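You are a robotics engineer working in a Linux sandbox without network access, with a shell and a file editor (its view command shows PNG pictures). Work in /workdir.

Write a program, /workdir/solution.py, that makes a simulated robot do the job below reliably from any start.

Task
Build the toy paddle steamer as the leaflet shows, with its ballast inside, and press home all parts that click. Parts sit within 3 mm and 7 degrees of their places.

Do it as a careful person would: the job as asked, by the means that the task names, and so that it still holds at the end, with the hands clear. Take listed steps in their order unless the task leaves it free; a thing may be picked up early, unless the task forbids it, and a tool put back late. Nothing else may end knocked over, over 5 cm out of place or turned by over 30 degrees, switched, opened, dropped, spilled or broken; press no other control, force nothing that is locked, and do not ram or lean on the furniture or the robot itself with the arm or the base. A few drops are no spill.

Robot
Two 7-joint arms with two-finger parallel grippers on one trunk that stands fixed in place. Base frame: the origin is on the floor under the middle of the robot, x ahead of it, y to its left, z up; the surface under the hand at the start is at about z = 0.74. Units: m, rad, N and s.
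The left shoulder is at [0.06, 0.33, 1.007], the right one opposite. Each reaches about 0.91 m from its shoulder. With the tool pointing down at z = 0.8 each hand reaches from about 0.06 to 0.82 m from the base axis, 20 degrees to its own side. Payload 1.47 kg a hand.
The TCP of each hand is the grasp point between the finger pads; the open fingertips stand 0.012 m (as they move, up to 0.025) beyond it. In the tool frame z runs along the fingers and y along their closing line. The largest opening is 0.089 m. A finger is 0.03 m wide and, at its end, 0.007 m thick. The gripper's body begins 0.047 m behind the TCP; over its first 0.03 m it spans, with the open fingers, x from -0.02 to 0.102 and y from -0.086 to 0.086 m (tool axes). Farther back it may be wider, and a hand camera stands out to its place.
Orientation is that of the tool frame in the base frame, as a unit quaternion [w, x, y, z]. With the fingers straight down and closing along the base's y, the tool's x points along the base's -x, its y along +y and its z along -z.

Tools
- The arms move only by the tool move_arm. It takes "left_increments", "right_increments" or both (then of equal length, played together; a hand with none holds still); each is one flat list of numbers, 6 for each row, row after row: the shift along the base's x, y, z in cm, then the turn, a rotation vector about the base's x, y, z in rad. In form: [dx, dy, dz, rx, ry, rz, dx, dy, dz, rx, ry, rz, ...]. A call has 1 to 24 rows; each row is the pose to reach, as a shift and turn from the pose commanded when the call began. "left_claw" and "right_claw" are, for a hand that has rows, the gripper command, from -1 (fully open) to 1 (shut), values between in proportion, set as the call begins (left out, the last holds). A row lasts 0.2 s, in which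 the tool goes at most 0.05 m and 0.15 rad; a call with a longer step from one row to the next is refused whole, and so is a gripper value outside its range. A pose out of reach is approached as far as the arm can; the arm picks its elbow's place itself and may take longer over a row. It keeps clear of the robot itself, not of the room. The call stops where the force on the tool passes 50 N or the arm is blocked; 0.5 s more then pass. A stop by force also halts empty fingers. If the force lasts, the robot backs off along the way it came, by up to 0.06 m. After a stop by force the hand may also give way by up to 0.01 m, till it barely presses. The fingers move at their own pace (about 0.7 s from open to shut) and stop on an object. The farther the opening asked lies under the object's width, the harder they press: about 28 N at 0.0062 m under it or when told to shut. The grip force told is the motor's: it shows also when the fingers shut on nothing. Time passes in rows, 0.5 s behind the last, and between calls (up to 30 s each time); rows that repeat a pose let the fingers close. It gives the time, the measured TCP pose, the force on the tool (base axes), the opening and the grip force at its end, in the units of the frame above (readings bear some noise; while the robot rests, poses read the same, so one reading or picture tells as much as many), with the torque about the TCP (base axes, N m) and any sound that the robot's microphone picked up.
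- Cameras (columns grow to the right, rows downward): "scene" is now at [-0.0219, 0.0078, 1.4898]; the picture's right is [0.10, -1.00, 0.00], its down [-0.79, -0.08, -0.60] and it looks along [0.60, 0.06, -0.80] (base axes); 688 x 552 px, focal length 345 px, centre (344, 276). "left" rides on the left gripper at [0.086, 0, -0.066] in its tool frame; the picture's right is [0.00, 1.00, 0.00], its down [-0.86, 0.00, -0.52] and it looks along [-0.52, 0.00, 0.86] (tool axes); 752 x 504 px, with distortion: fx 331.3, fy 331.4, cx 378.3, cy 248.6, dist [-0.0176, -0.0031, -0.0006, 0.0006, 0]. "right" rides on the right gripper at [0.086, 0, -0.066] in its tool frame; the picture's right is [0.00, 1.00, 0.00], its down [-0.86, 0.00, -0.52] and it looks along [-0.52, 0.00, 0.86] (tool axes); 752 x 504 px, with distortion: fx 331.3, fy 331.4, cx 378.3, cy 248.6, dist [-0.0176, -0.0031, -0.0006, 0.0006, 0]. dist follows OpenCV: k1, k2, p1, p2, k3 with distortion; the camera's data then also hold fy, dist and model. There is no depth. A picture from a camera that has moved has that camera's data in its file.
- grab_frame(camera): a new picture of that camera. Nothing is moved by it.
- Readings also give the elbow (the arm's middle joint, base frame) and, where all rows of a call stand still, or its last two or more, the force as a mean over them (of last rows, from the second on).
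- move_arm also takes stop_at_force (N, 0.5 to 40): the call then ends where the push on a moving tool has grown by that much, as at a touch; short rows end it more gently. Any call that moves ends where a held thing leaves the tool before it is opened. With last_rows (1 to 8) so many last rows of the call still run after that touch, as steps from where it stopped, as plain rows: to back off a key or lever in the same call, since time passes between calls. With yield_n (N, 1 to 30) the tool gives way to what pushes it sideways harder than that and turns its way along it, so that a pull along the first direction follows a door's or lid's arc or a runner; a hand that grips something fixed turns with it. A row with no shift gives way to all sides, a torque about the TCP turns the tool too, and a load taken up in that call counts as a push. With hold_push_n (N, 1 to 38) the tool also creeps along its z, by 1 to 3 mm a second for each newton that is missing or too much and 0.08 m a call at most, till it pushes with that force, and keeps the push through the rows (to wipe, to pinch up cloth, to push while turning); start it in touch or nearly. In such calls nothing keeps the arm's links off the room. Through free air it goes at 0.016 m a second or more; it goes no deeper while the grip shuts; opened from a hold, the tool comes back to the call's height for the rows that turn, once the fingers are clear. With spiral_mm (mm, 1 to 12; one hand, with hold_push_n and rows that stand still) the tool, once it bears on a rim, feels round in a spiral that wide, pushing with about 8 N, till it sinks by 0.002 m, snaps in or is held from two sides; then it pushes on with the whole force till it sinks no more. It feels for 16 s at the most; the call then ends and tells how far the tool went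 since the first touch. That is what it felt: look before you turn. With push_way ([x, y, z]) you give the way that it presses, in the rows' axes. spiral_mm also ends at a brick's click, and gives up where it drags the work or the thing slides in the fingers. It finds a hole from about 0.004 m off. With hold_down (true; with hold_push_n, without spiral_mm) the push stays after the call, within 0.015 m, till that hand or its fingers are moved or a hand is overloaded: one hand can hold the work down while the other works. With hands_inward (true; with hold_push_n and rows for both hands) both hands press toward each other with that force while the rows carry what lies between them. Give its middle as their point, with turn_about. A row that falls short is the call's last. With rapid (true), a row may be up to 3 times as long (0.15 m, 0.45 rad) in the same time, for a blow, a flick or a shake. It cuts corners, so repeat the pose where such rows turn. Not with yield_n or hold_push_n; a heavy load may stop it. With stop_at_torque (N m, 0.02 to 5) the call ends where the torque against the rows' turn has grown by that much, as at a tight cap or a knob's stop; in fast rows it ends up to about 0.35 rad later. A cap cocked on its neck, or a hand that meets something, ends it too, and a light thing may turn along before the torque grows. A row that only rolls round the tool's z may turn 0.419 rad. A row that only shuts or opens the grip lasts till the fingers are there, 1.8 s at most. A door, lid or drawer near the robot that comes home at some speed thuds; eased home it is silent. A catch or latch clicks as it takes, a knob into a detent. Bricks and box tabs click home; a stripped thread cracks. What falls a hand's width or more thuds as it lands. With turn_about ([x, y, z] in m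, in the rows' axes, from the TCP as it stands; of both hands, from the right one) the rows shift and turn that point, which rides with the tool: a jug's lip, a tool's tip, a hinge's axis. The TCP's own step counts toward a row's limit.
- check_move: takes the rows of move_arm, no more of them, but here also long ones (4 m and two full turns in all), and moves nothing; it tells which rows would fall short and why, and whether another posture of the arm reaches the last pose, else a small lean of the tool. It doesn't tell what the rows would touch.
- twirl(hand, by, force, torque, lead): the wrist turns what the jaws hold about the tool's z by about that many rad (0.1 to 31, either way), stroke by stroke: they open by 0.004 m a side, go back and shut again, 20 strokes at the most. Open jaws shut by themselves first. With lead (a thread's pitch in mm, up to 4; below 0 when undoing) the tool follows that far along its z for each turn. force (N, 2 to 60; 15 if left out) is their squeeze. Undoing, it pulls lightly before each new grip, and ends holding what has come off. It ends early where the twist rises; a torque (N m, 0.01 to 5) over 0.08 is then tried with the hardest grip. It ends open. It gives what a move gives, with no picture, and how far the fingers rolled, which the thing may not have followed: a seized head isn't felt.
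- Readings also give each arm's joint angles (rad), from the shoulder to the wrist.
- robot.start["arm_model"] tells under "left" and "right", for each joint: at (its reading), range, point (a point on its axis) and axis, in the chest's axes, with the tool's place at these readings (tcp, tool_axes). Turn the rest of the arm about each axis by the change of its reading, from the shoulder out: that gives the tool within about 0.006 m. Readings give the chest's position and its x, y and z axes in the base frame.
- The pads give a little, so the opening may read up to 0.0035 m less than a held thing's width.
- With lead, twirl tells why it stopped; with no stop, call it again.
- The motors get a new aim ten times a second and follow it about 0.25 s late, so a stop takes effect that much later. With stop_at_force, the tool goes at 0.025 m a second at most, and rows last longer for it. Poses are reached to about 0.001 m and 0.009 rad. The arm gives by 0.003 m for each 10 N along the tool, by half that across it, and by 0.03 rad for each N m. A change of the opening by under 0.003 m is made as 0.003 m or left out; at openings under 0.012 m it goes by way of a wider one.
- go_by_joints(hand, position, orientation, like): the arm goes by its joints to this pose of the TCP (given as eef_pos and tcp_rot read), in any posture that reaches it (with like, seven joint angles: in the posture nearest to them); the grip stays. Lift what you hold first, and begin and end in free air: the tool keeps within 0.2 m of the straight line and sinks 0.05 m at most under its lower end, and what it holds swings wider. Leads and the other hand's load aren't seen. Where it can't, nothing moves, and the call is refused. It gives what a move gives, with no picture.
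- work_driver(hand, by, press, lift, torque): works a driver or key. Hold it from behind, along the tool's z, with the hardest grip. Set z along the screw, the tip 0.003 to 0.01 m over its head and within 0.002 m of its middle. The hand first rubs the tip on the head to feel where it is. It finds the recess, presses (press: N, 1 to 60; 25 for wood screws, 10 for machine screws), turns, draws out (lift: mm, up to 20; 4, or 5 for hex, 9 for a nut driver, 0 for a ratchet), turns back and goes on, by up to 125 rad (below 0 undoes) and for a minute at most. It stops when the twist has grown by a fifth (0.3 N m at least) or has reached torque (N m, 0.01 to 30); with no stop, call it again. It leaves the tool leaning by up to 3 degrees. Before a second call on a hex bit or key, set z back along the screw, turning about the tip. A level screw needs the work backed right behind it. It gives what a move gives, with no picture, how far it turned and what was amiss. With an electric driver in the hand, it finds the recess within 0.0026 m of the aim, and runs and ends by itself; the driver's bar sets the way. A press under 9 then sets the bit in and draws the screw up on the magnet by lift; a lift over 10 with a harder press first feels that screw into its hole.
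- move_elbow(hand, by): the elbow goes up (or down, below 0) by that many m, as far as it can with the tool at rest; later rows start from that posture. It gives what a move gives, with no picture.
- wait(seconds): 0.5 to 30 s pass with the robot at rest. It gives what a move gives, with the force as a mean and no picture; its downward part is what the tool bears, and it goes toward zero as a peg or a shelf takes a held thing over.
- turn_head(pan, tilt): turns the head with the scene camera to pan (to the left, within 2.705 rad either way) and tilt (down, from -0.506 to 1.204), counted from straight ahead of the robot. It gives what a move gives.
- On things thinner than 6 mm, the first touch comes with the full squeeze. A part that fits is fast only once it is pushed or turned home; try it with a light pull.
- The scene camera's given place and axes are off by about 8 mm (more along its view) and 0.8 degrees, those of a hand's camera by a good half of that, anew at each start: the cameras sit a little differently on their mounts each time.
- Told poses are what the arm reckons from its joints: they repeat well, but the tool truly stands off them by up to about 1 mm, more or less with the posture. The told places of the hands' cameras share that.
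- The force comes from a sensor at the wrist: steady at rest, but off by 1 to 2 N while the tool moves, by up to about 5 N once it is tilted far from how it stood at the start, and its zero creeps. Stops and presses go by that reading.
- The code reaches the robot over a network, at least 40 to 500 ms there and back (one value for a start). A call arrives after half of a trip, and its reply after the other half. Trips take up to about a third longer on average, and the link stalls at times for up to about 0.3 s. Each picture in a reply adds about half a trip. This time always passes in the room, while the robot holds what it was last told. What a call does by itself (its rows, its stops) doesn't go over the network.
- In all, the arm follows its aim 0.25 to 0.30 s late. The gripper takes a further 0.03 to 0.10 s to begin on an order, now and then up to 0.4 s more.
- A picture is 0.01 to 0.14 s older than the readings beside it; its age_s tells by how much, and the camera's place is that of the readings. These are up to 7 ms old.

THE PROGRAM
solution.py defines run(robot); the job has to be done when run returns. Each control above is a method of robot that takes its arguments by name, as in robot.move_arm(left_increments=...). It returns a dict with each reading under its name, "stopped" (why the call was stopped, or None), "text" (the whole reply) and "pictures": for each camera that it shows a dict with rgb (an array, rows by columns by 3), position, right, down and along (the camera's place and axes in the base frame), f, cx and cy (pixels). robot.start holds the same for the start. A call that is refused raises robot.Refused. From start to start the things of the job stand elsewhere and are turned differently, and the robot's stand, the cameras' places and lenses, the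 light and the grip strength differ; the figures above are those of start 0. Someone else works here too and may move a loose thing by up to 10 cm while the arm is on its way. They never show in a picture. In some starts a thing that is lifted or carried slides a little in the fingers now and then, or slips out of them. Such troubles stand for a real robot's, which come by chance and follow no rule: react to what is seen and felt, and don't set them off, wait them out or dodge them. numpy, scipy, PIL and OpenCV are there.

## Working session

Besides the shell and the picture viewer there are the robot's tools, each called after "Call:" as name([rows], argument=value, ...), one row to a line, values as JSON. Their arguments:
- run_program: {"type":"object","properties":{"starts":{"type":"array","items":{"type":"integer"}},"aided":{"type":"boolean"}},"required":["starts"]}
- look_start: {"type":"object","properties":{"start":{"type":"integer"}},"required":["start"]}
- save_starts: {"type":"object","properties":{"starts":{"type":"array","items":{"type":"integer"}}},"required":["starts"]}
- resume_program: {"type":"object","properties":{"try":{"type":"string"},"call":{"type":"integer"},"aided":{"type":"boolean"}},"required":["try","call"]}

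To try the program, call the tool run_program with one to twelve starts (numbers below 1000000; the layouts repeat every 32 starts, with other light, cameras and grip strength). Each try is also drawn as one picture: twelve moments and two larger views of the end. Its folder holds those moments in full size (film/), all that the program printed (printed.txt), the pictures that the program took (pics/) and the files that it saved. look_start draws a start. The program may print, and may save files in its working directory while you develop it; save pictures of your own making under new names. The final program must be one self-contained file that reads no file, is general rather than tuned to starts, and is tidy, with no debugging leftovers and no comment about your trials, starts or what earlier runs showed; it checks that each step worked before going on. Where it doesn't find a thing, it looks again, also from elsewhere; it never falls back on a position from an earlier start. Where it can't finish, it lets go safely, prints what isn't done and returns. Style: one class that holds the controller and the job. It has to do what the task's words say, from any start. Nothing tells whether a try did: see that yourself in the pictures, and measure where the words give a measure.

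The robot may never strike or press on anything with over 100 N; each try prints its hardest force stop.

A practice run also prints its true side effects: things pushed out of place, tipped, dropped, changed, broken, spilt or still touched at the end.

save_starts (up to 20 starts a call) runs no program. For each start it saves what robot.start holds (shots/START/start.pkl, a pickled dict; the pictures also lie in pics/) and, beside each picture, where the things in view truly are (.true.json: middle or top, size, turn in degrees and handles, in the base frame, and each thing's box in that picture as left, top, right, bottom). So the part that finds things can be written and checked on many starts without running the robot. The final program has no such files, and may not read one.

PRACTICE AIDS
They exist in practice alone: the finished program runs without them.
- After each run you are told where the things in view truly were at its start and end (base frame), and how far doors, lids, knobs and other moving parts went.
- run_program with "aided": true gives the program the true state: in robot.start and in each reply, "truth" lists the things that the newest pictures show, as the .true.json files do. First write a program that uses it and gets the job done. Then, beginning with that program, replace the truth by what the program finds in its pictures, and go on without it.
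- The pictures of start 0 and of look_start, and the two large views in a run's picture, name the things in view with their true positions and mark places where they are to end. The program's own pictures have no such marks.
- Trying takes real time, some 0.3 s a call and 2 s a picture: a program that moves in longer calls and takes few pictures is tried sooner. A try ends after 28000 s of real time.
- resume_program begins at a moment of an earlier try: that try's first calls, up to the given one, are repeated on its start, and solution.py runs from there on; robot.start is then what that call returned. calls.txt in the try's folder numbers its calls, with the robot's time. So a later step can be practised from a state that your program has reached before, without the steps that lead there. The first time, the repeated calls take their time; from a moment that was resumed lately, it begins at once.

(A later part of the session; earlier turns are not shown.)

```bash
cd /workdir; python3 -c "
from PIL import Image
ims=[Image.open(f'shots/{s}/pics/000_scene.png').crop((60,60,688,400)) for s in range(2,10)]
W=Image.new('RGB',(628*2,340*4))
for i,m in enumerate(ims): W.paste(m,((i%2)*628,(i//2)*340))
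W.save('/tmp/a.png')
"
```

```text
(no output)
```

View /tmp/a.png

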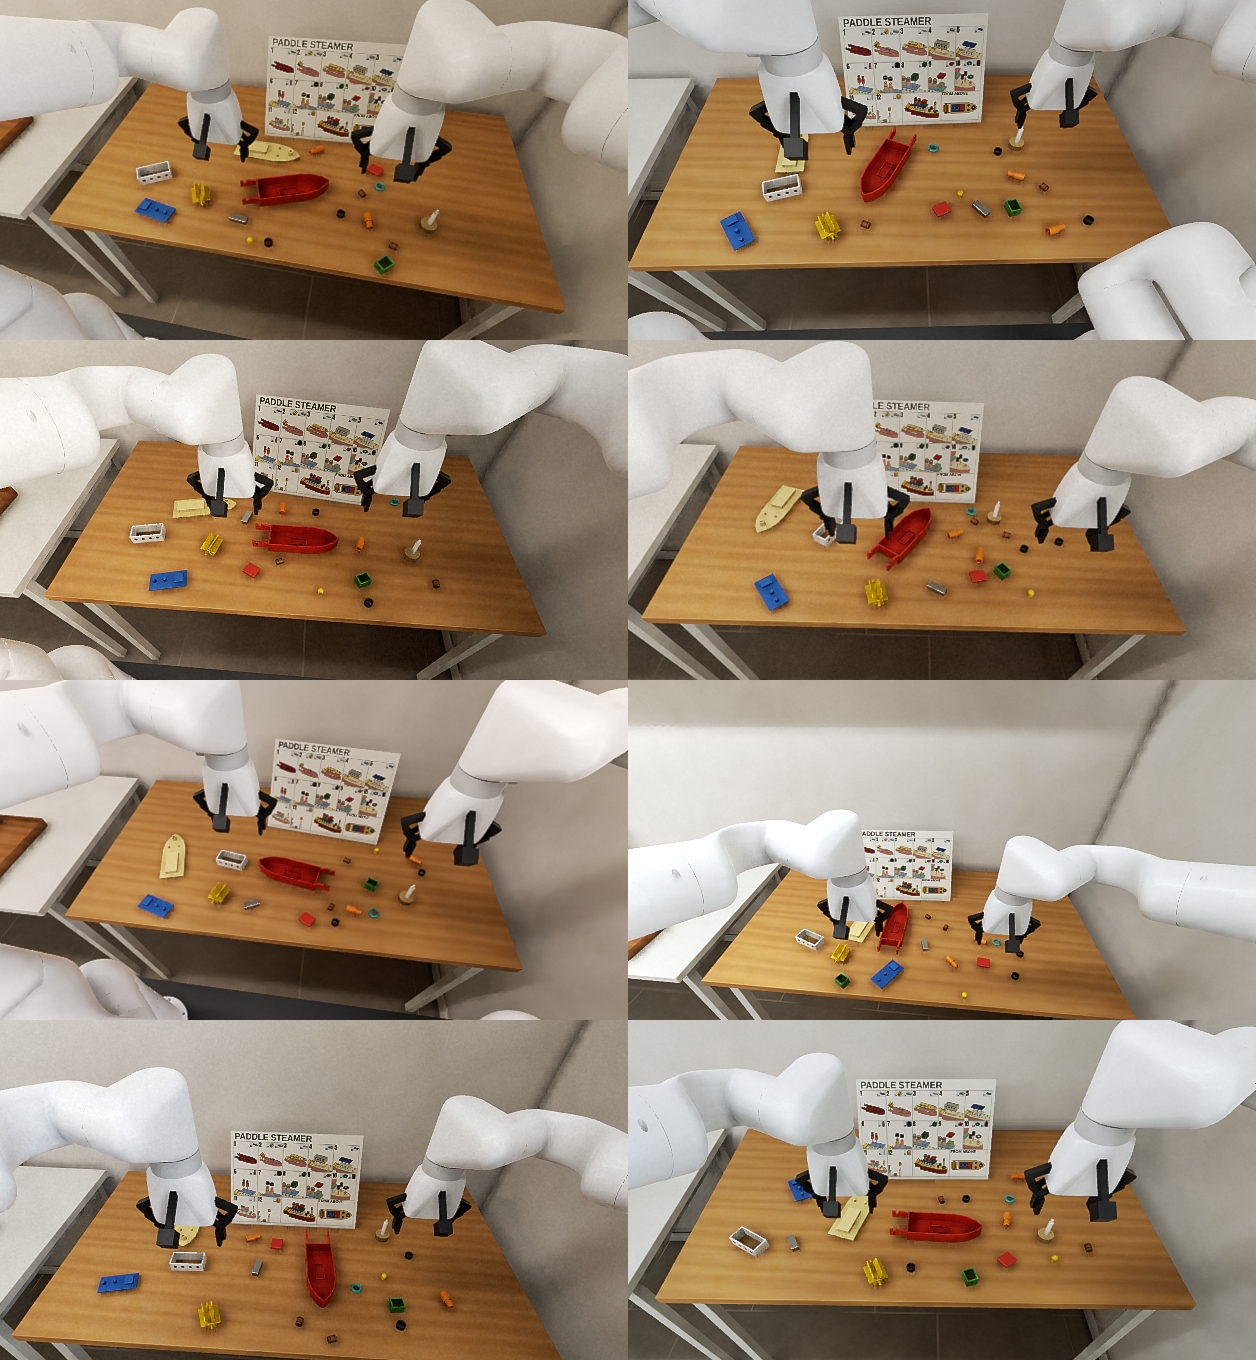

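```bash
cd /workdir; cat > geo.py <<'E'
import numpy as np, cv2, json
def loadcam(p):
    c=json.load(open(p)); 
    for k in('position','right','down','along','dist'):
        if k in c: c[k]=np.array(c[k],float)
    return c
def K(c): return np.array([[c['f'],0,c['cx']],[0,c.get('fy',c['f']),c['cy']],[0,0,1.]])
def Rm(c): return np.array([c['right'],c['down'],c['along']])
def rays(c,uv):
    uv=np.asarray(uv,float).reshape(-1,1,2)
    n=cv2.undistortPoints(uv,K(c),np.array(c.get('dist',np.zeros(5)),float)).reshape(-1,2)
    d=np.c_[n,np.ones(len(n))]@Rm(c)
    return d/np.linalg.norm(d,axis=1)[:,None]
def onz(c,uv,z):
    d=rays(c,uv); return c['position']+d*((z-c['position'][2])/d[:,2])[:,None]
def proj(c,P):
    q=(np.asarray(P,float).reshape(-1,3)-c['position'])@Rm(c).T
    x,y=q[:,0]/q[:,2],q[:,1]/q[:,2]
    k1,k2,p1,p2,k3=c.get('dist',np.zeros(5)); r=x*x+y*y; g=1+r*(k1+r*(k2+r*k3))
    return np.c_[c['f']*(x*g+2*p1*x*y+p2*(r+2*x*x))+c['cx'], c.get('fy',c['f'])*(y*g+p1*(r+2*y*y)+2*p2*x*y)+c['cy']]
def tri(cs,uvs):
    A=np.zeros((3,3));b=np.zeros(3)
    for c,uv in zip(cs,uvs):
        d=rays(c,uv)[0];M=np.eye(3)-np.outer(d,d);A+=M;b+=M@c['position']
    return np.linalg.solve(A,b)
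E
python3 -c "
from geo import *
l=loadcam('start0/pics/000_left.json');s=loadcam('start0/pics/000_scene.json')
print(onz(l,[(432,370),(181,372)],0.745))
for z in (.9,.95,1.0): print(onz(s,[(276,102),(427,106)],z))
"
```

```text
[[ 0.79167198  0.29002869  0.745     ]
 [ 0.79930772 -0.13640992  0.745     ]]
[[ 1.14723729  0.35718532  0.9       ]
 [ 1.16986783 -0.16032627  0.9       ]]
[[ 1.04812426  0.32756636  0.95      ]
 [ 1.06883631 -0.14607345  0.95      ]]
[[ 0.94901123  0.29794739  1.        ]
 [ 0.96780479 -0.13182063  1.        ]]
```

```bash
cd /workdir; mkdir -p dev; cat > dev/base.py <<'E'
import numpy as np, cv2, pickle, json
from scipy.spatial.transform import Rotation as Rot
DOWN=np.array([[-1.,0,0],[0,1,0],[0,0,-1]])
def rz(a): return Rot.from_rotvec([0,0,a]).as_matrix()
def ry(a): return Rot.from_rotvec([0,a,0]).as_matrix()
def rx(a): return Rot.from_rotvec([a,0,0]).as_matrix()
def q2m(q): return Rot.from_quat([q[1],q[2],q[3],q[0]]).as_matrix()
def m2q(R):
    q=Rot.from_matrix(R).as_quat(); return [q[3],q[0],q[1],q[2]]
CAM=np.array([0.086,0,-0.066])
class B:
    def __init__(s,robot):
        s.r=robot; s.last=robot.start; s.cmd={}
        for h in('left','right'): s.sync(h)
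    def pose(s,h): return np.array(s.last[h+'_eef_pos']),q2m(s.last[h+'_tcp_rot'])
    def sync(s,h): s.cmd[h]=s.pose(h)
    def go(s,h,p,R=None,claw=None,step=0.04,rstep=0.13,**kw):
        p=np.array(p,float)
        if R is None: R=s.cmd[h][1]
        while True:
            p0,R0=s.cmd[h]
            rv=Rot.from_matrix(R@R0.T).as_rotvec(); d=p-p0
            n=int(max(1,np.ceil(np.linalg.norm(d)/step),np.ceil(np.linalg.norm(rv)/rstep)))
            m=min(n,24)
            rows=[]
            for i in range(1,m+1): rows+=list(d*100*i/n)+list(rv*i/n)
            a={h+'_increments':[float(x) for x in rows]}
            if claw is not None: a[h+'_claw']=claw
            s.last=s.r.move_arm(**a,**kw)
            s.cmd[h]=(p0+d*m/n,Rot.from_rotvec(rv*m/n).as_matrix()@R0)
            if s.last['stopped']:
                print('stopped',s.last['stopped']); s.sync(h); return s.last
            if m==n: return s.last
    def snap(s,h,name):
        r=s.r.grab_frame(camera=h)
        p=r['pictures'][h]
        pickle.dump({'pic':p,'pose':s.pose(h) if h!='scene' else None,'truth':r.get('truth'),'open':s.last.get(h+'_opening')},open(name+'.pkl','wb'))
        return p
E
cat > dev/ex1.py <<'E'
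def run(robot):
    b=B(robot)
    h='left'
    b.go('right',[0.35,-0.35,1.05])
    R=ry(-0.47)@DOWN
    up=np.array([0.16,0,0.255]);up/=np.linalg.norm(up); n=np.array([-up[2],0,up[0]])
    o=np.array([0.795,0.077,0.745])
    def view(y,v,d,name):
        c=o+up*v+np.array([0,y,0])+n*d
        r=b.go(h,c-R@CAM,R)
        print(r['text'],list(r['pictures'].keys()))
        b.snap(h,name)
    view(0,0.15,0.26,'all')
    k=0
    for v in(0.235,0.15,0.075):
        for y in (0.13,0,-0.13)[::(1 if k%2==0 else -1)]:
            view(y,v-0.01,0.135,f'l_{v}_{y}')
        k+=1
E
cat dev/base.py dev/ex1.py > solution.py
```

```text
(no output)
```

Call:
run_program(starts=[0], aided=true)

```text
start 0: the program ran to its end; ended at 27 s after 21 calls; force stops 0; side effects: none; picture: runs/003_start0/film.png
truly, at the start (base frame, m): toy hull middle [0.56, 0.038, 0.76], turned -95.0 degrees; ballast block middle [0.562, 0.28, 0.748], turned -125.0 degrees; paddle wheel middle [0.43, 0.291, 0.762], turned -73.0 degrees; funnel band middle [0.382, -0.078, 0.747], turned -102.0 degrees; funnel band middle [0.596, -0.212, 0.747], turned -72.0 degrees; toy mast middle [0.699, -0.317, 0.781], turned -65.0 degrees; life ring middle [0.661, -0.219, 0.744], turned 84.0 degrees; main deck middle [0.769, 0.44, 0.753], turned -4.0 degrees; long cabin middle [0.51, 0.52, 0.755], turned 21.0 degrees; sun deck middle [0.405, 0.46, 0.752], turned -85.0 degrees; wheelhouse middle [0.684, 0.255, 0.753], turned 125.0 degrees; wheelhouse roof middle [0.673, 0.079, 0.747], turned -127.0 degrees; toy funnel middle [0.454, 0.143, 0.75], turned -154.0 degrees; toy barrel middle [0.482, -0.318, 0.749], turned -175.0 degrees; toy funnel middle [0.414, -0.375, 0.75], turned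 -157.0 degrees; toy barrel middle [0.702, -0.047, 0.749], turned 122.0 degrees
truly, at the end (base frame, m): toy hull middle [0.56, 0.038, 0.76], turned -95.0 degrees; ballast block middle [0.562, 0.28, 0.748], turned -125.0 degrees; paddle wheel middle [0.43, 0.291, 0.762], turned -73.0 degrees; funnel band middle [0.382, -0.078, 0.747], turned -102.0 degrees; funnel band middle [0.596, -0.212, 0.747], turned -72.0 degrees; toy mast middle [0.699, -0.317, 0.781], turned -65.0 degrees; life ring middle [0.661, -0.219, 0.744], turned 84.0 degrees; main deck middle [0.769, 0.44, 0.753], turned -4.0 degrees; long cabin middle [0.51, 0.52, 0.755], turned 21.0 degrees; sun deck middle [0.405, 0.46, 0.752], turned -85.0 degrees; wheelhouse middle [0.684, 0.255, 0.753], turned 125.0 degrees; wheelhouse roof middle [0.673, 0.079, 0.747], turned -127.0 degrees; toy funnel middle [0.454, 0.143, 0.75], turned -154.0 degrees; toy barrel middle [0.482, -0.318, 0.749], turned -175.0 degrees; toy funnel middle [0.414, -0.375, 0.75], turned -157.0 degrees; toy barrel middle [0.702, -0.047, 0.749], turned 122.0 degrees
01], [0.0, 0.0001, 1.0]]
head pan, tilt: [0.096, 0.925] []
clock: 20.4
left_eef_pos: [0.7562, 0.3997, 0.8529]
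left_tcp_rot: [0.235, 0.0, 0.972, -0.002]
left_force: [0.3, 0.0, 0.2]
left_ft_torque: [0.01, 0.07, 0.0]
left_opening: 0.0888
left_gripper_force: 0.1
left_joint angles: [-0.565, 0.716, 0.529, 1.653, -0.583, 0.428, -2.889]
left_elbow: [0.265, 0.4291, 1.198]
right_eef_pos: [0.3502, -0.35, 1.0496]
right_tcp_rot: [0.0, 0.0, 1.0, 0.0]
right_force: [-0.2, -0.1, -0.5]
right_ft_torque: [0.03, -0.04, 0.0]
right_opening: 0.0888
right_gripper_force: 0.0
right_joint angles: [0.525, -0.73, -0.417, 2.363, -0.274, 1.468, -2.906]
right_elbow: [-0.068, -0.4278, 1.2571]
left joints allow a turn about the tool's z of: [0.349, -6.283]
chest position: [0.0001, 0.0001, 1.0071]
chest axes: [[1.0, 0.0, 0.0], [0.0, 1.0, 0.0], [0.0, 0.0, 1.0]]
head pan, tilt: [0.096, 0.925] []
clock: 23.6
left_eef_pos: [0.7558, 0.2706, 0.8519]
left_tcp_rot: [0.233, 0.0, 0.972, -0.002]
left_force: [0.1, 0.0, 0.2]
left_ft_torque: [0.0, 0.03, 0.0]
left_opening: 0.0888
left_gripper_force: 0.0
left_joint angles: [-0.3, 0.691, 0.45, 1.649, -0.665, 0.449, -2.604]
left_elbow: [0.28, 0.374, 1.2032]
right_eef_pos: [0.3501, -0.35, 1.0496]
right_tcp_rot: [0.0, 0.0, 1.0, 0.0]
right_force: [-0.1, -0.1, -0.5]
right_ft_torque: [0.02, -0.02, 0.0]
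right_opening: 0.0888
right_gripper_force: 0.0
right_joint angles: [0.525, -0.731, -0.417, 2.363, -0.274, 1.468, -2.906]
right_elbow: [-0.068, -0.4278, 1.2571]
left joints allow a turn about the tool's z of: [0.698, -6.283]
chest position: [0.0001, 0.0001, 1.0071]
chest axes: [[1.0, 0.0, 0.0], [0.0, 1.0, 0.0], [0.0, 0.0, 1.0]]
head pan, tilt: [0.096, 0.925] []
clock: 26.1
left_eef_pos: [0.756, 0.1406, 0.8515]
left_tcp_rot: [0.233, 0.0, 0.972, -0.002]
left_force: [0.0, 0.1, 0.4]
left_ft_torque: [-0.02, 0.03, 0.0]
left_opening: 0.0888
left_gripper_force: 0.1
left_joint angles: [-0.026, 0.757, 0.396, 1.503, -0.726, 0.555, -2.379]
left_elbow: [0.2971, 0.3161, 1.187]
right_eef_pos: [0.35, -0.3503, 1.0496]
right_tcp_rot: [0.0, 0.001, 1.0, 0.0]
right_force: [-0.3, 0.0, -0.3]
right_ft_torque: [0.01, -0.04, 0.0]
right_opening: 0.0888
right_gripper_force: 0.1
right_joint angles: [0.525, -0.731, -0.417, 2.363, -0.276, 1.468, -2.906]
right_elbow: [-0.068, -0.429, 1.2568]
left joints allow a turn about the tool's z of: [0.873, -6.283]
chest position: [0.0001, 0.0001, 1.0071]
chest axes: [[1.0, -0.0001, 0.0], [0.0001, 1.0, 0.0], [0.0, 0.0, 1.0]]
head pan, tilt: [0.096, 0.925] []
```

```bash
cd /workdir/runs/003_start0; ls . pics film; cat calls.txt | cut -c1-300; grep -E "left_eef_pos|stopped|left_tcp" printed.txt; head -30 printed.txt
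```

```text
.:
all.pkl
calls.txt
film
film.png
l_0.075_-0.13.pkl
l_0.075_0.13.pkl
l_0.075_0.pkl
l_0.15_-0.13.pkl
l_0.15_0.13.pkl
l_0.15_0.pkl
l_0.235_-0.13.pkl
l_0.235_0.13.pkl
l_0.235_0.pkl
pics
printed.txt
solution.py

film:
00_0s.png
01_0s.png
02_5s.png
03_5s.png
04_11s.png
05_11s.png
06_16s.png
07_16s.png
08_24s.png
09_24s.png
10_27s.png
11_27s.png

pics:
000_left.json
000_left.png
000_right.json
000_right.png
000_scene.json
000_scene.png
004_left.json
004_left.png
006_left.json
006_left.png
008_left.json
008_left.png
011_left.json
011_left.png
013_left.json
013_left.png
015_left.json
015_left.png
018_left.json
018_left.png
020_left.json
020_left.png
023_left.json
023_left.png
025_left.json
025_left.png
1 2.3 s move_arm
2 5.3 s move_arm
3 5.8 s grab_frame
4 7.6 s move_arm
5 7.9 s grab_frame
6 9.3 s move_arm
7 9.8 s grab_frame
8 11.2 s move_arm
9 11.6 s grab_frame
10 13.7 s move_arm
11 14.1 s grab_frame
12 16.0 s move_arm
13 16.5 s grab_frame
14 18.5 s move_arm
15 18.9 s grab_frame
16 20.4 s move_arm
17 20.9 s grab_frame
18 23.6 s move_arm
19 24.0 s grab_frame
20 26.1 s move_arm
21 26.5 s grab_frame
left_eef_pos: [0.7614, 0.0766, 0.9912]
left_tcp_rot: [0.233, 0.0, 0.973, 0.002]
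left_eef_pos: [0.8437, 0.1515, 0.989]
left_tcp_rot: [0.234, 0.001, 0.972, 0.001]
left_eef_pos: [0.8426, 0.1472, 0.9884]
left_tcp_rot: [0.233, 0.0, 0.972, 0.001]
left_eef_pos: [0.8413, 0.1408, 0.9874]
left_tcp_rot: [0.234, 0.001, 0.972, 0.001]
left_eef_pos: [0.7956, 0.1398, 0.9151]
left_tcp_rot: [0.233, -0.001, 0.972, -0.001]
left_eef_pos: [0.7961, 0.2675, 0.9165]
left_tcp_rot: [0.234, 0.002, 0.972, -0.004]
left_eef_pos: [0.796, 0.4008, 0.916]
left_tcp_rot: [0.233, 0.0, 0.972, -0.002]
left_eef_pos: [0.7562, 0.3997, 0.8529]
left_tcp_rot: [0.235, 0.0, 0.972, -0.002]
left_eef_pos: [0.7558, 0.2706, 0.8519]
left_tcp_rot: [0.233, 0.0, 0.972, -0.002]
left_eef_pos: [0.756, 0.1406, 0.8515]
left_tcp_rot: [0.233, 0.0, 0.972, -0.002]
clock: 5.3
left_eef_pos: [0.7614, 0.0766, 0.9912]
left_tcp_rot: [0.233, 0.0, 0.973, 0.002]
left_force: [0.5, 0.1, 0.4]
left_ft_torque: [-0.02, 0.08, -0.02]
left_opening: 0.0888
left_gripper_force: 0.1
left_joint angles: [0.576, 0.686, -0.29, 1.194, 0.009, 0.846, -2.758]
left_elbow: [0.256, 0.2201, 1.2021]
right_eef_pos: [0.35, -0.35, 1.0496]
right_tcp_rot: [0.001, 0.0, 1.0, 0.0]
right_force: [0.3, 0.2, 0.0]
right_ft_torque: [-0.04, 0.05, 0.0]
right_opening: 0.0888
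right_gripper_force: 0.2
right_joint angles: [0.525, -0.731, -0.415, 2.365, -0.276, 1.468, -2.906]
right_elbow: [-0.068, -0.4279, 1.257]
left joints allow a turn about the tool's z of: [0.349, -6.283]
chest position: [0.0, 0.0001, 1.0071]
chest axes: [[1.0, 0.0, 0.0001], [0.0, 1.0, 0.0], [-0.0001, 0.0, 1.0]]
head pan, tilt: [0.096, 0.925] []
clock: 7.6
left_eef_pos: [0.8437, 0.1515, 0.989]
left_tcp_rot: [0.234, 0.001, 0.972, 0.001]
left_force: [-0.1, -0.3, 0.7]
left_ft_torque: [0.04, 0.03, 0.02]
left_opening: 0.0888
left_gripper_force: 0.0
left_joint angles: [0.293, 1.148, -0.206, 0.374, 0.08, 1.166, -2.904]
left_elbow: [0.3392, 0.2568, 1.08]
```

View /workdir/runs/003_start0/film.png

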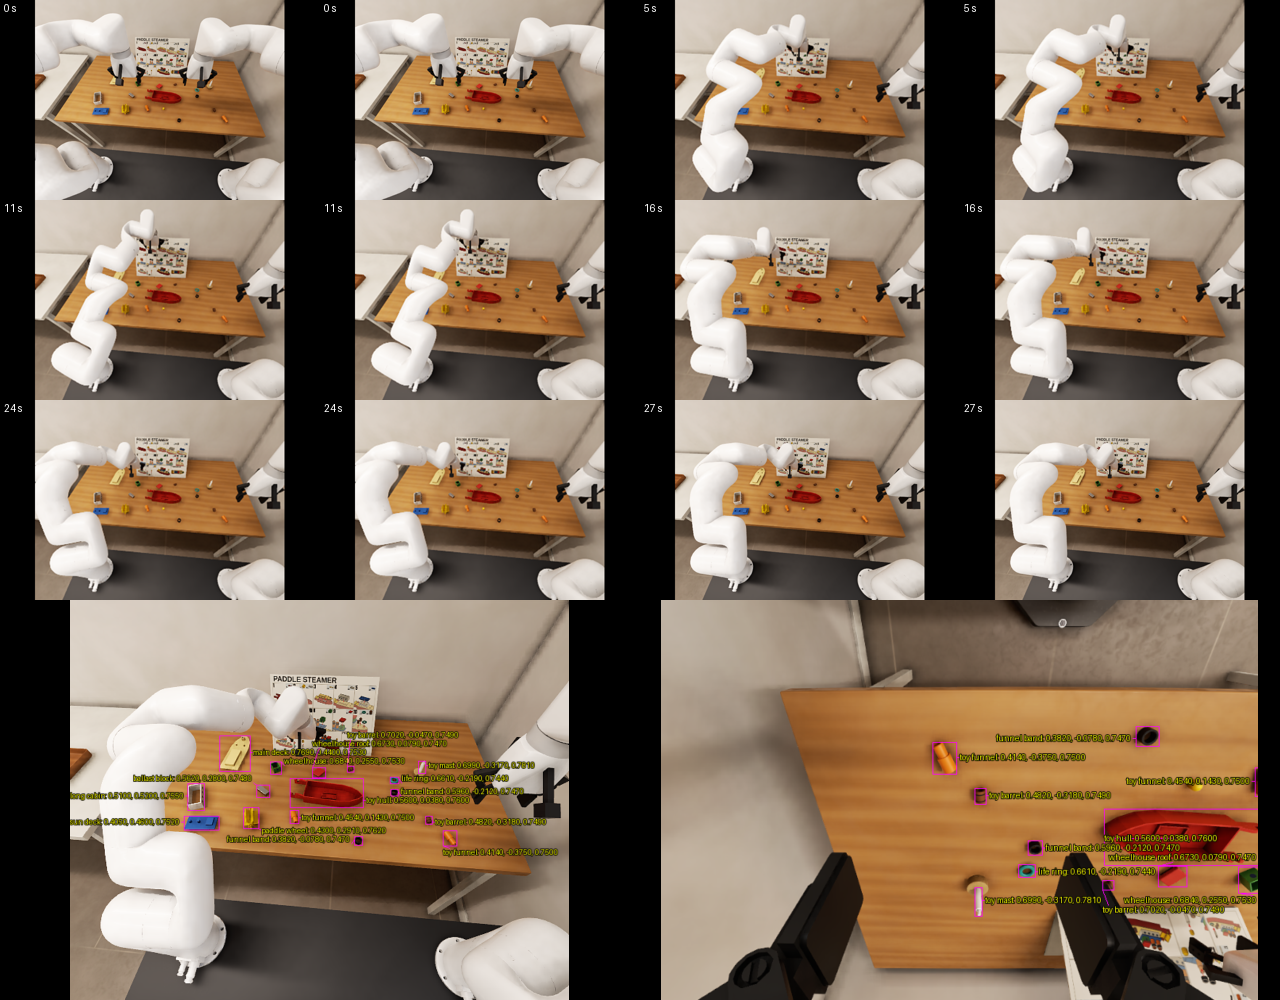

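```bash
cd /workdir/runs/003_start0; python3 -c "
import pickle,cv2
for n in ['all','l_0.235_0.13','l_0.15_-0.13','l_0.075_-0.13','l_0.075_0']:
    im=pickle.load(open(n+'.pkl','rb'))['pic']['rgb'][::-1,::-1,::-1]
    cv2.imwrite('/tmp/'+n+'.png',cv2.resize(im,None,fx=2,fy=2,interpolation=cv2.INTER_CUBIC))
"
```

```text
(no output)
```

View /tmp/all.png

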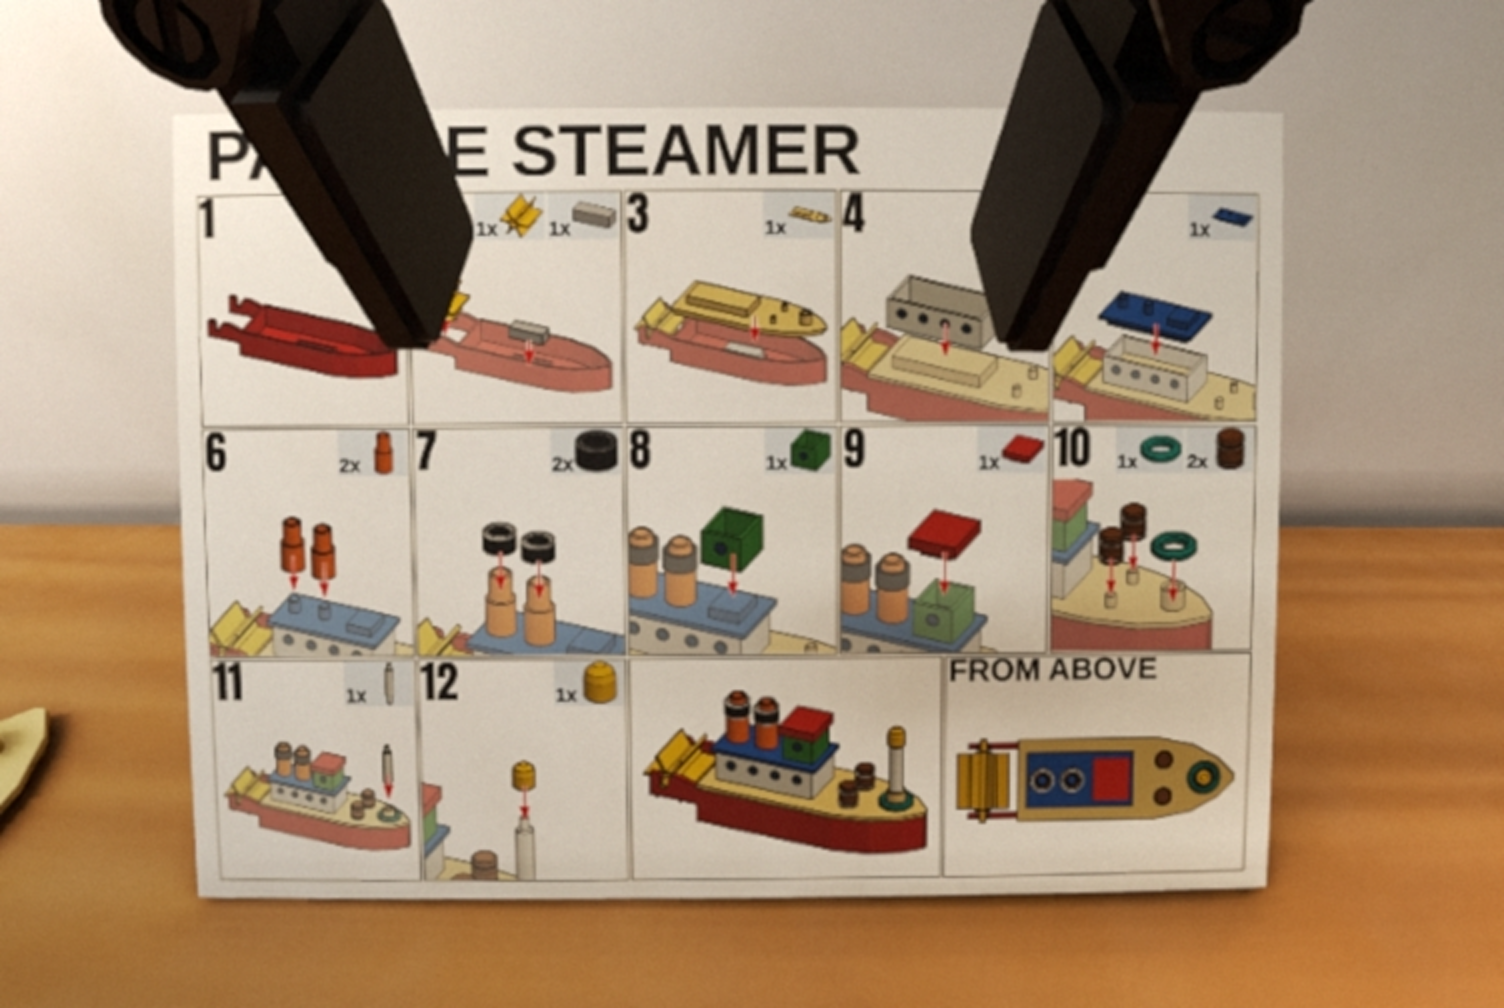

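View /tmp/l_0.15_-0.13.png

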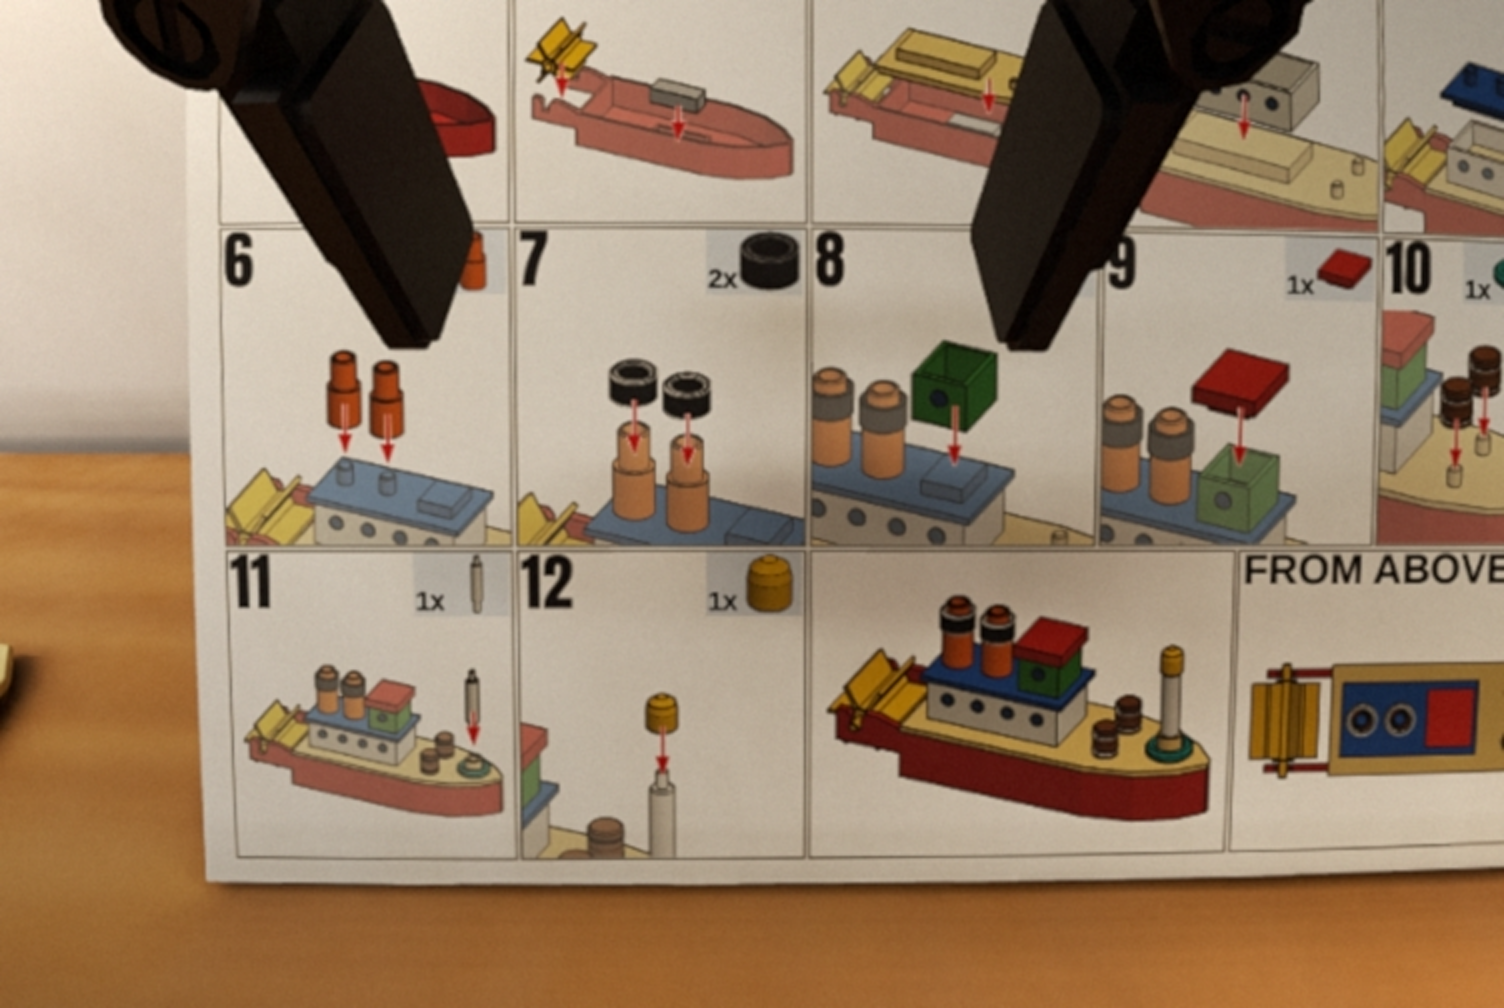

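```bash
cd /workdir; cat > dev/base.py <<'E'
import numpy as np, cv2, pickle, json
from scipy.spatial.transform import Rotation as Rot
DOWN=np.array([[-1.,0,0],[0,1,0],[0,0,-1]])
def rz(a): return Rot.from_rotvec([0,0,a]).as_matrix()
def ry(a): return Rot.from_rotvec([0,a,0]).as_matrix()
def rx(a): return Rot.from_rotvec([a,0,0]).as_matrix()
def q2m(q): return Rot.from_quat([q[1],q[2],q[3],q[0]]).as_matrix()
def m2q(R):
    q=Rot.from_matrix(R).as_quat(); return [q[3],q[0],q[1],q[2]]
CAM=np.array([0.086,0,-0.066]); ALONG=np.array([-0.5175,0,0.8556])
def TR(yaw,tilt=0): return rz(yaw)@ry(tilt)@DOWN
D=np.radians
class B:
    def __init__(s,robot):
        s.r=robot; s.last=robot.start; s.ang={'left':[0.,0.],'right':[0.,0.]}; s.log=[]
    def pose(s,h): return np.array(s.last[h+'_eef_pos']),q2m(s.last[h+'_tcp_rot'])
    def go(s,h,p,yaw=None,tilt=None,claw=None,step=0.045,rstep=0.14,**kw):
        p=np.array(p,float); y0,t0=s.ang[h]
        yaw=y0 if yaw is None else yaw; tilt=t0 if tilt is None else tilt
        pa,Ra=s.pose(h)
        E=Rot.from_matrix(Ra@TR(y0,t0).T).as_rotvec()
        n=int(max(1,np.ceil(np.linalg.norm(p-pa)/step),np.ceil((np.hypot(yaw-y0,tilt-t0)+np.linalg.norm(E))/rstep)))
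        way=[(pa+(p-pa)*i/n,Rot.from_rotvec(E*(1-i/n)).as_matrix()@TR(y0+(yaw-y0)*i/n,t0+(tilt-t0)*i/n)) for i in range(1,n+1)]
        s.ang[h]=[yaw,tilt]
        while way:
            p0,R0=s.pose(h); rows=[]
            for q,R in way[:20]: rows+=list((q-p0)*100)+list(Rot.from_matrix(R@R0.T).as_rotvec())
            way=way[20:]
            a={h+'_increments':[float(x) for x in rows]}
            if claw is not None: a[h+'_claw']=claw
            s.last=s.r.move_arm(**a,**kw)
            if s.last['stopped']:
                print('stopped',s.last['stopped']); break
        q,R=s.pose(h); e=np.linalg.norm(q-p); er=np.linalg.norm(Rot.from_matrix(R@TR(yaw,tilt).T).as_rotvec())
        if e>0.003 or er>0.02: print('short',h,np.round(p,3),round(e,4),round(er,3),s.last[h+'_joint angles'])
        return s.last
    def snap(s,h,name):
        r=s.r.grab_frame(camera=h)
        p=r['pictures'][h]
        pickle.dump({'pic':p,'hand':h,'read':{k:v for k,v in s.last.items() if k not in('pictures','text')},'keys':list(r.keys()),'text':r['text'],'truth':r.get('truth')},open(name+'.pkl','wb'))
        return p
    def view(s,h,P,yaw,tilt,d,name):
        R=TR(yaw,tilt); p=np.array(P)-R@(CAM+ALONG*d)
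        s.go(h,p,yaw,tilt); s.snap(h,name)
E
cat > dev/ex2.py <<'E'
def run(robot):
    b=B(robot)
    b.go('right',[0.35,-0.35,1.05])
    def tour(h,name,P,views):
        p,_=b.pose(h); b.go(h,[p[0],p[1],max(p[2],0.90)])
        yaw,tilt,d=views[0]
        q=np.array(P)-TR(D(yaw),D(tilt))@(CAM+ALONG*d); q[2]=max(q[2],0.9)
        b.go(h,q,D(yaw),D(tilt))
        for yaw,tilt,d in views: b.view(h,P,D(yaw),D(tilt),d,f'{name}_{yaw}_{tilt}_{d}')
    h='left'
    tour(h,'hull',[0.56,0.038,0.76],[(-5,31,.19),(-5,-15,.2),(85,0,.2),(175,-15,.2),(265,0,.22)])
    tour(h,'stern',[0.569,0.14,0.77],[(265,-20,.125),(175,-20,.125),(85,0,.125),(-5,31,.14),(-5,-25,.125)])
    tour(h,'mid',[0.56,0.038,0.76],[(-5,31,.155),(-5,0,.135)])
    tour(h,'bow',[0.553,-0.04,0.76],[(-5,31,.155),(85,0,.135)])
    tour(h,'cap',[0.462,0.02,0.747],[(0,0,.135),(90,-15,.125)])
    tour(h,'funnel',[0.454,0.143,0.75],[(26,0,.13),(116,0,.13),(206,-10,.13)])
    tour(h,'wheel',[0.43,0.291,0.762],[(197,-15,.13),(107,0,.13),(17,31,.15),(17,-20,.13)])
    tour(h,'ballast',[0.562,0.28,0.748],[(55,0,.125),(145,0,.125)])
    tour(h,'sun',[0.405,0.46,0.752],[(185,-15,.125),(95,0,.125),(15,31,.145),(15,-22,.125)])
    tour(h,'cabin',[0.51,0.52,0.755],[(21,31,.15),(21,-10,.125),(111,-15,.125),(201,0,.13)])
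    tour(h,'deck',[0.769,0.44,0.753],[(86,0,.18),(86,-20,.16),(10,0,.16)])
    tour(h,'deckaft',[0.72,0.443,0.753],[(10,-20,.125),(86,25,.14)])
    tour(h,'house',[0.684,0.255,0.753],[(125,-10,.125),(35,-10,.125),(0,25,.145)])
    tour(h,'roof',[0.673,0.079,0.747],[(0,0,.135),(53,-10,.135)])
    p,_=b.pose(h); b.go(h,[p[0],p[1],0.95]); b.go(h,[0.35,0.35,1.05],0,0)
    h='right'
    tour(h,'band',[0.382,-0.078,0.747],[(0,31,.14),(0,-20,.12),(-90,0,.12)])
    tour(h,'barrel',[0.482,-0.318,0.749],[(-85,-20,.12),(-175,0,.12),(-265,-20,.12)])
    tour(h,'funnelb',[0.414,-0.375,0.75],[(-247,-20,.12),(-157,0,.12),(-67,-20,.12)])
    tour(h,'ring',[0.661,-0.219,0.744],[(0,25,.14),(0,-20,.12)])
    tour(h,'mast',[0.699,-0.317,0.785],[(0,-25,.15),(-90,-25,.15),(-90,0,.16)])
E
cat dev/base.py dev/ex2.py > solution.py
```

```text
(no output)
```

Call:
run_program(starts=[0], aided=true)

```text
start 0: the program ran to its end; ended at 270 s after 155 calls; force stops 0; side effects: none; picture: runs/004_start0/film.png
truly, at the start (base frame, m): toy hull middle [0.56, 0.038, 0.76], turned -95.0 degrees; ballast block middle [0.562, 0.28, 0.748], turned -125.0 degrees; paddle wheel middle [0.43, 0.291, 0.762], turned -73.0 degrees; funnel band middle [0.382, -0.078, 0.747], turned -102.0 degrees; funnel band middle [0.596, -0.212, 0.747], turned -72.0 degrees; toy mast middle [0.699, -0.317, 0.781], turned -65.0 degrees; life ring middle [0.661, -0.219, 0.744], turned 84.0 degrees; main deck middle [0.769, 0.44, 0.753], turned -4.0 degrees; long cabin middle [0.51, 0.52, 0.755], turned 21.0 degrees; sun deck middle [0.405, 0.46, 0.752], turned -85.0 degrees; wheelhouse middle [0.684, 0.255, 0.753], turned 125.0 degrees; wheelhouse roof middle [0.673, 0.079, 0.747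], turned -127.0 degrees; toy funnel middle [0.454, 0.143, 0.75], turned -154.0 degrees; toy barrel middle [0.482, -0.318, 0.749], turned -175.0 degrees; toy funnel middle [0.414, -0.375, 0.75], turned -157.0 degrees; toy barrel middle [0.702, -0.047, 0.749], turned 122.0 degrees
truly, at the end (base frame, m): toy hull middle [0.56, 0.038, 0.76], turned -95.0 degrees; ballast block middle [0.562, 0.28, 0.748], turned -125.0 degrees; paddle wheel middle [0.43, 0.291, 0.762], turned -73.0 degrees; funnel band middle [0.382, -0.078, 0.747], turned -102.0 degrees; funnel band middle [0.596, -0.212, 0.747], turned -72.0 degrees; toy mast middle [0.699, -0.317, 0.781], turned -65.0 degrees; life ring middle [0.661, -0.219, 0.744], turned 84.0 degrees; main deck middle [0.769, 0.44, 0.753], turned -4.0 degrees; long cabin middle [0.51, 0.52, 0.755], turned 21.0 degrees; sun deck middle [0.405, 0.46, 0.752], turned -85.0 degrees; wheelhouse middle [0.684, 0.255, 0.753], turned 125.0 degrees; wheelhouse roof middle [0.673, 0.079, 0.747], turned -127.0 degrees; toy funnel middle [0.454, 0.143, 0.75], turned -154.0 degrees; toy barrel middle [0.482, -0.318, 0.749], turned -175.0 degrees; toy funnel middle [0.414, -0.375, 0.75], turned -157.0 degrees; toy barrel middle [0.702, -0.047, 0.749], turned 122.0 degrees
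short left [0.599 0.035 0.9  ] 0.0292 0.055 [0.445, 1.155, -0.147, 0.387, 0.298, 2.065, -2.787]
short left [0.599 0.035 0.849] 0.0582 0.054 [0.447, 1.169, -0.145, 0.394, 0.298, 2.044, -2.786]
short left [0.599 0.035 0.9  ] 0.0128 0.114 [0.464, 1.154, -0.192, 0.428, 0.309, 1.976, -2.824]
short left [0.599 0.035 0.814] 0.074 0.101 [0.421, 1.152, 0.005, 0.463, 0.152, 1.941, -2.779]
short left [ 0.592 -0.043  0.9  ] 0.0294 0.197 [0.52, 1.192, 0.0, 0.347, 0.147, 1.915, -2.684]
short left [ 0.592 -0.043  0.814] 0.0872 0.191 [0.52, 1.201, 0.0, 0.342, 0.147, 1.92, -2.683]
short left [0.769 0.433 0.9  ] 0.0054 0.034 [-0.237, 1.251, 0.658, 0.312, -0.625, 1.632, -1.656]
short left [0.772 0.441 0.9  ] 0.0372 0.015 [-0.269, 1.295, 0.716, 0.358, -0.688, 1.559, -3.007]
short left [0.718 0.255 0.801] 0.0073 0.229 [-0.072, 1.358, 0.798, 0.429, -0.675, 1.728, -2.745]
short left [0.712 0.257 0.9  ] 0.0981 0.229 [-0.063, 1.36, 0.794, 0.415, -0.672, 1.738, -2.747]
short right [ 0.696 -0.219  0.9  ] 0.0316 0.13 [3.04, -1.225, -2.093, 0.478, -0.803, 1.983, -2.686]
short right [ 0.696 -0.219  0.787] 0.0982 0.113 [3.068, -1.271, -2.08, 0.435, -0.841, 1.981, -2.712]
```

```bash
cd /workdir; ls runs/004_start0/*.pkl | xargs -n1 basename | tr '\n' ' '; cat > mont.py <<'E'
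import sys,pickle,cv2,numpy as np,glob,os
# mont.py out cols scale x0,y0,x1,y1 files...
out,cols,sc,box=sys.argv[1],int(sys.argv[2]),float(sys.argv[3]),[int(x) for x in sys.argv[4].split(',')]
ims=[]
for f in sys.argv[5:]:
    im=pickle.load(open(f,'rb'))['pic']['rgb'][:,:,::-1] if f.endswith('pkl') else cv2.imread(f)
    im=im[box[1]:box[3],box[0]:box[2]][::-1,::-1]
    im=cv2.resize(im,None,fx=sc,fy=sc,interpolation=cv2.INTER_CUBIC if sc>=1 else cv2.INTER_AREA)
    cv2.putText(im,os.path.basename(f)[:-4],(4,14),0,0.5,(255,255,255),1)
    ims.append(im)
while len(ims)%cols: ims.append(ims[0]*0)
cv2.imwrite(out,np.vstack([np.hstack(ims[i:i+cols]) for i in range(0,len(ims),cols)]))
E
R=runs/004_start0; python3 mont.py /tmp/a.png 2 1 0,40,752,440 $R/hull*.pkl $R/mid_-5_0*.pkl;  python3 mont.py /tmp/b.png 2 1.5 150,80,610,400 $R/stern*.pkl $R/bow_85*.pkl
```

```text
ballast_145_0_0.125.pkl ballast_55_0_0.125.pkl band_-90_0_0.12.pkl band_0_-20_0.12.pkl band_0_31_0.14.pkl barrel_-175_0_0.12.pkl barrel_-265_-20_0.12.pkl barrel_-85_-20_0.12.pkl bow_-5_31_0.155.pkl bow_85_0_0.135.pkl cabin_111_-15_0.125.pkl cabin_201_0_0.13.pkl cabin_21_-10_0.125.pkl cabin_21_31_0.15.pkl cap_0_0_0.135.pkl cap_90_-15_0.125.pkl deck_10_0_0.16.pkl deck_86_-20_0.16.pkl deck_86_0_0.18.pkl deckaft_10_-20_0.125.pkl deckaft_86_25_0.14.pkl funnel_116_0_0.13.pkl funnel_206_-10_0.13.pkl funnel_26_0_0.13.pkl funnelb_-157_0_0.12.pkl funnelb_-247_-20_0.12.pkl funnelb_-67_-20_0.12.pkl house_0_25_0.145.pkl house_125_-10_0.125.pkl house_35_-10_0.125.pkl hull_-5_-15_0.2.pkl hull_-5_31_0.19.pkl hull_175_-15_0.2.pkl hull_265_0_0.22.pkl hull_85_0_0.2.pkl mast_-90_-25_0.15.pkl mast_-90_0_0.16.pkl mast_0_-25_0.15.pkl mid_-5_0_0.135.pkl mid_-5_31_0.155.pkl ring_0_-20_0.12.pkl ring_0_25_0.14.pkl roof_0_0_0.135.pkl roof_53_-10_0.135.pkl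 stern_-5_-25_0.125.pkl stern_-5_31_0.14.pkl stern_175_-20_0.125.pkl stern_265_-20_0.125.pkl stern_85_0_0.125.pkl sun_15_-22_0.125.pkl sun_15_31_0.145.pkl sun_185_-15_0.125.pkl sun_95_0_0.125.pkl wheel_107_0_0.13.pkl wheel_17_-20_0.13.pkl wheel_17_31_0.15.pkl wheel_197_-15_0.13.pkl 
```

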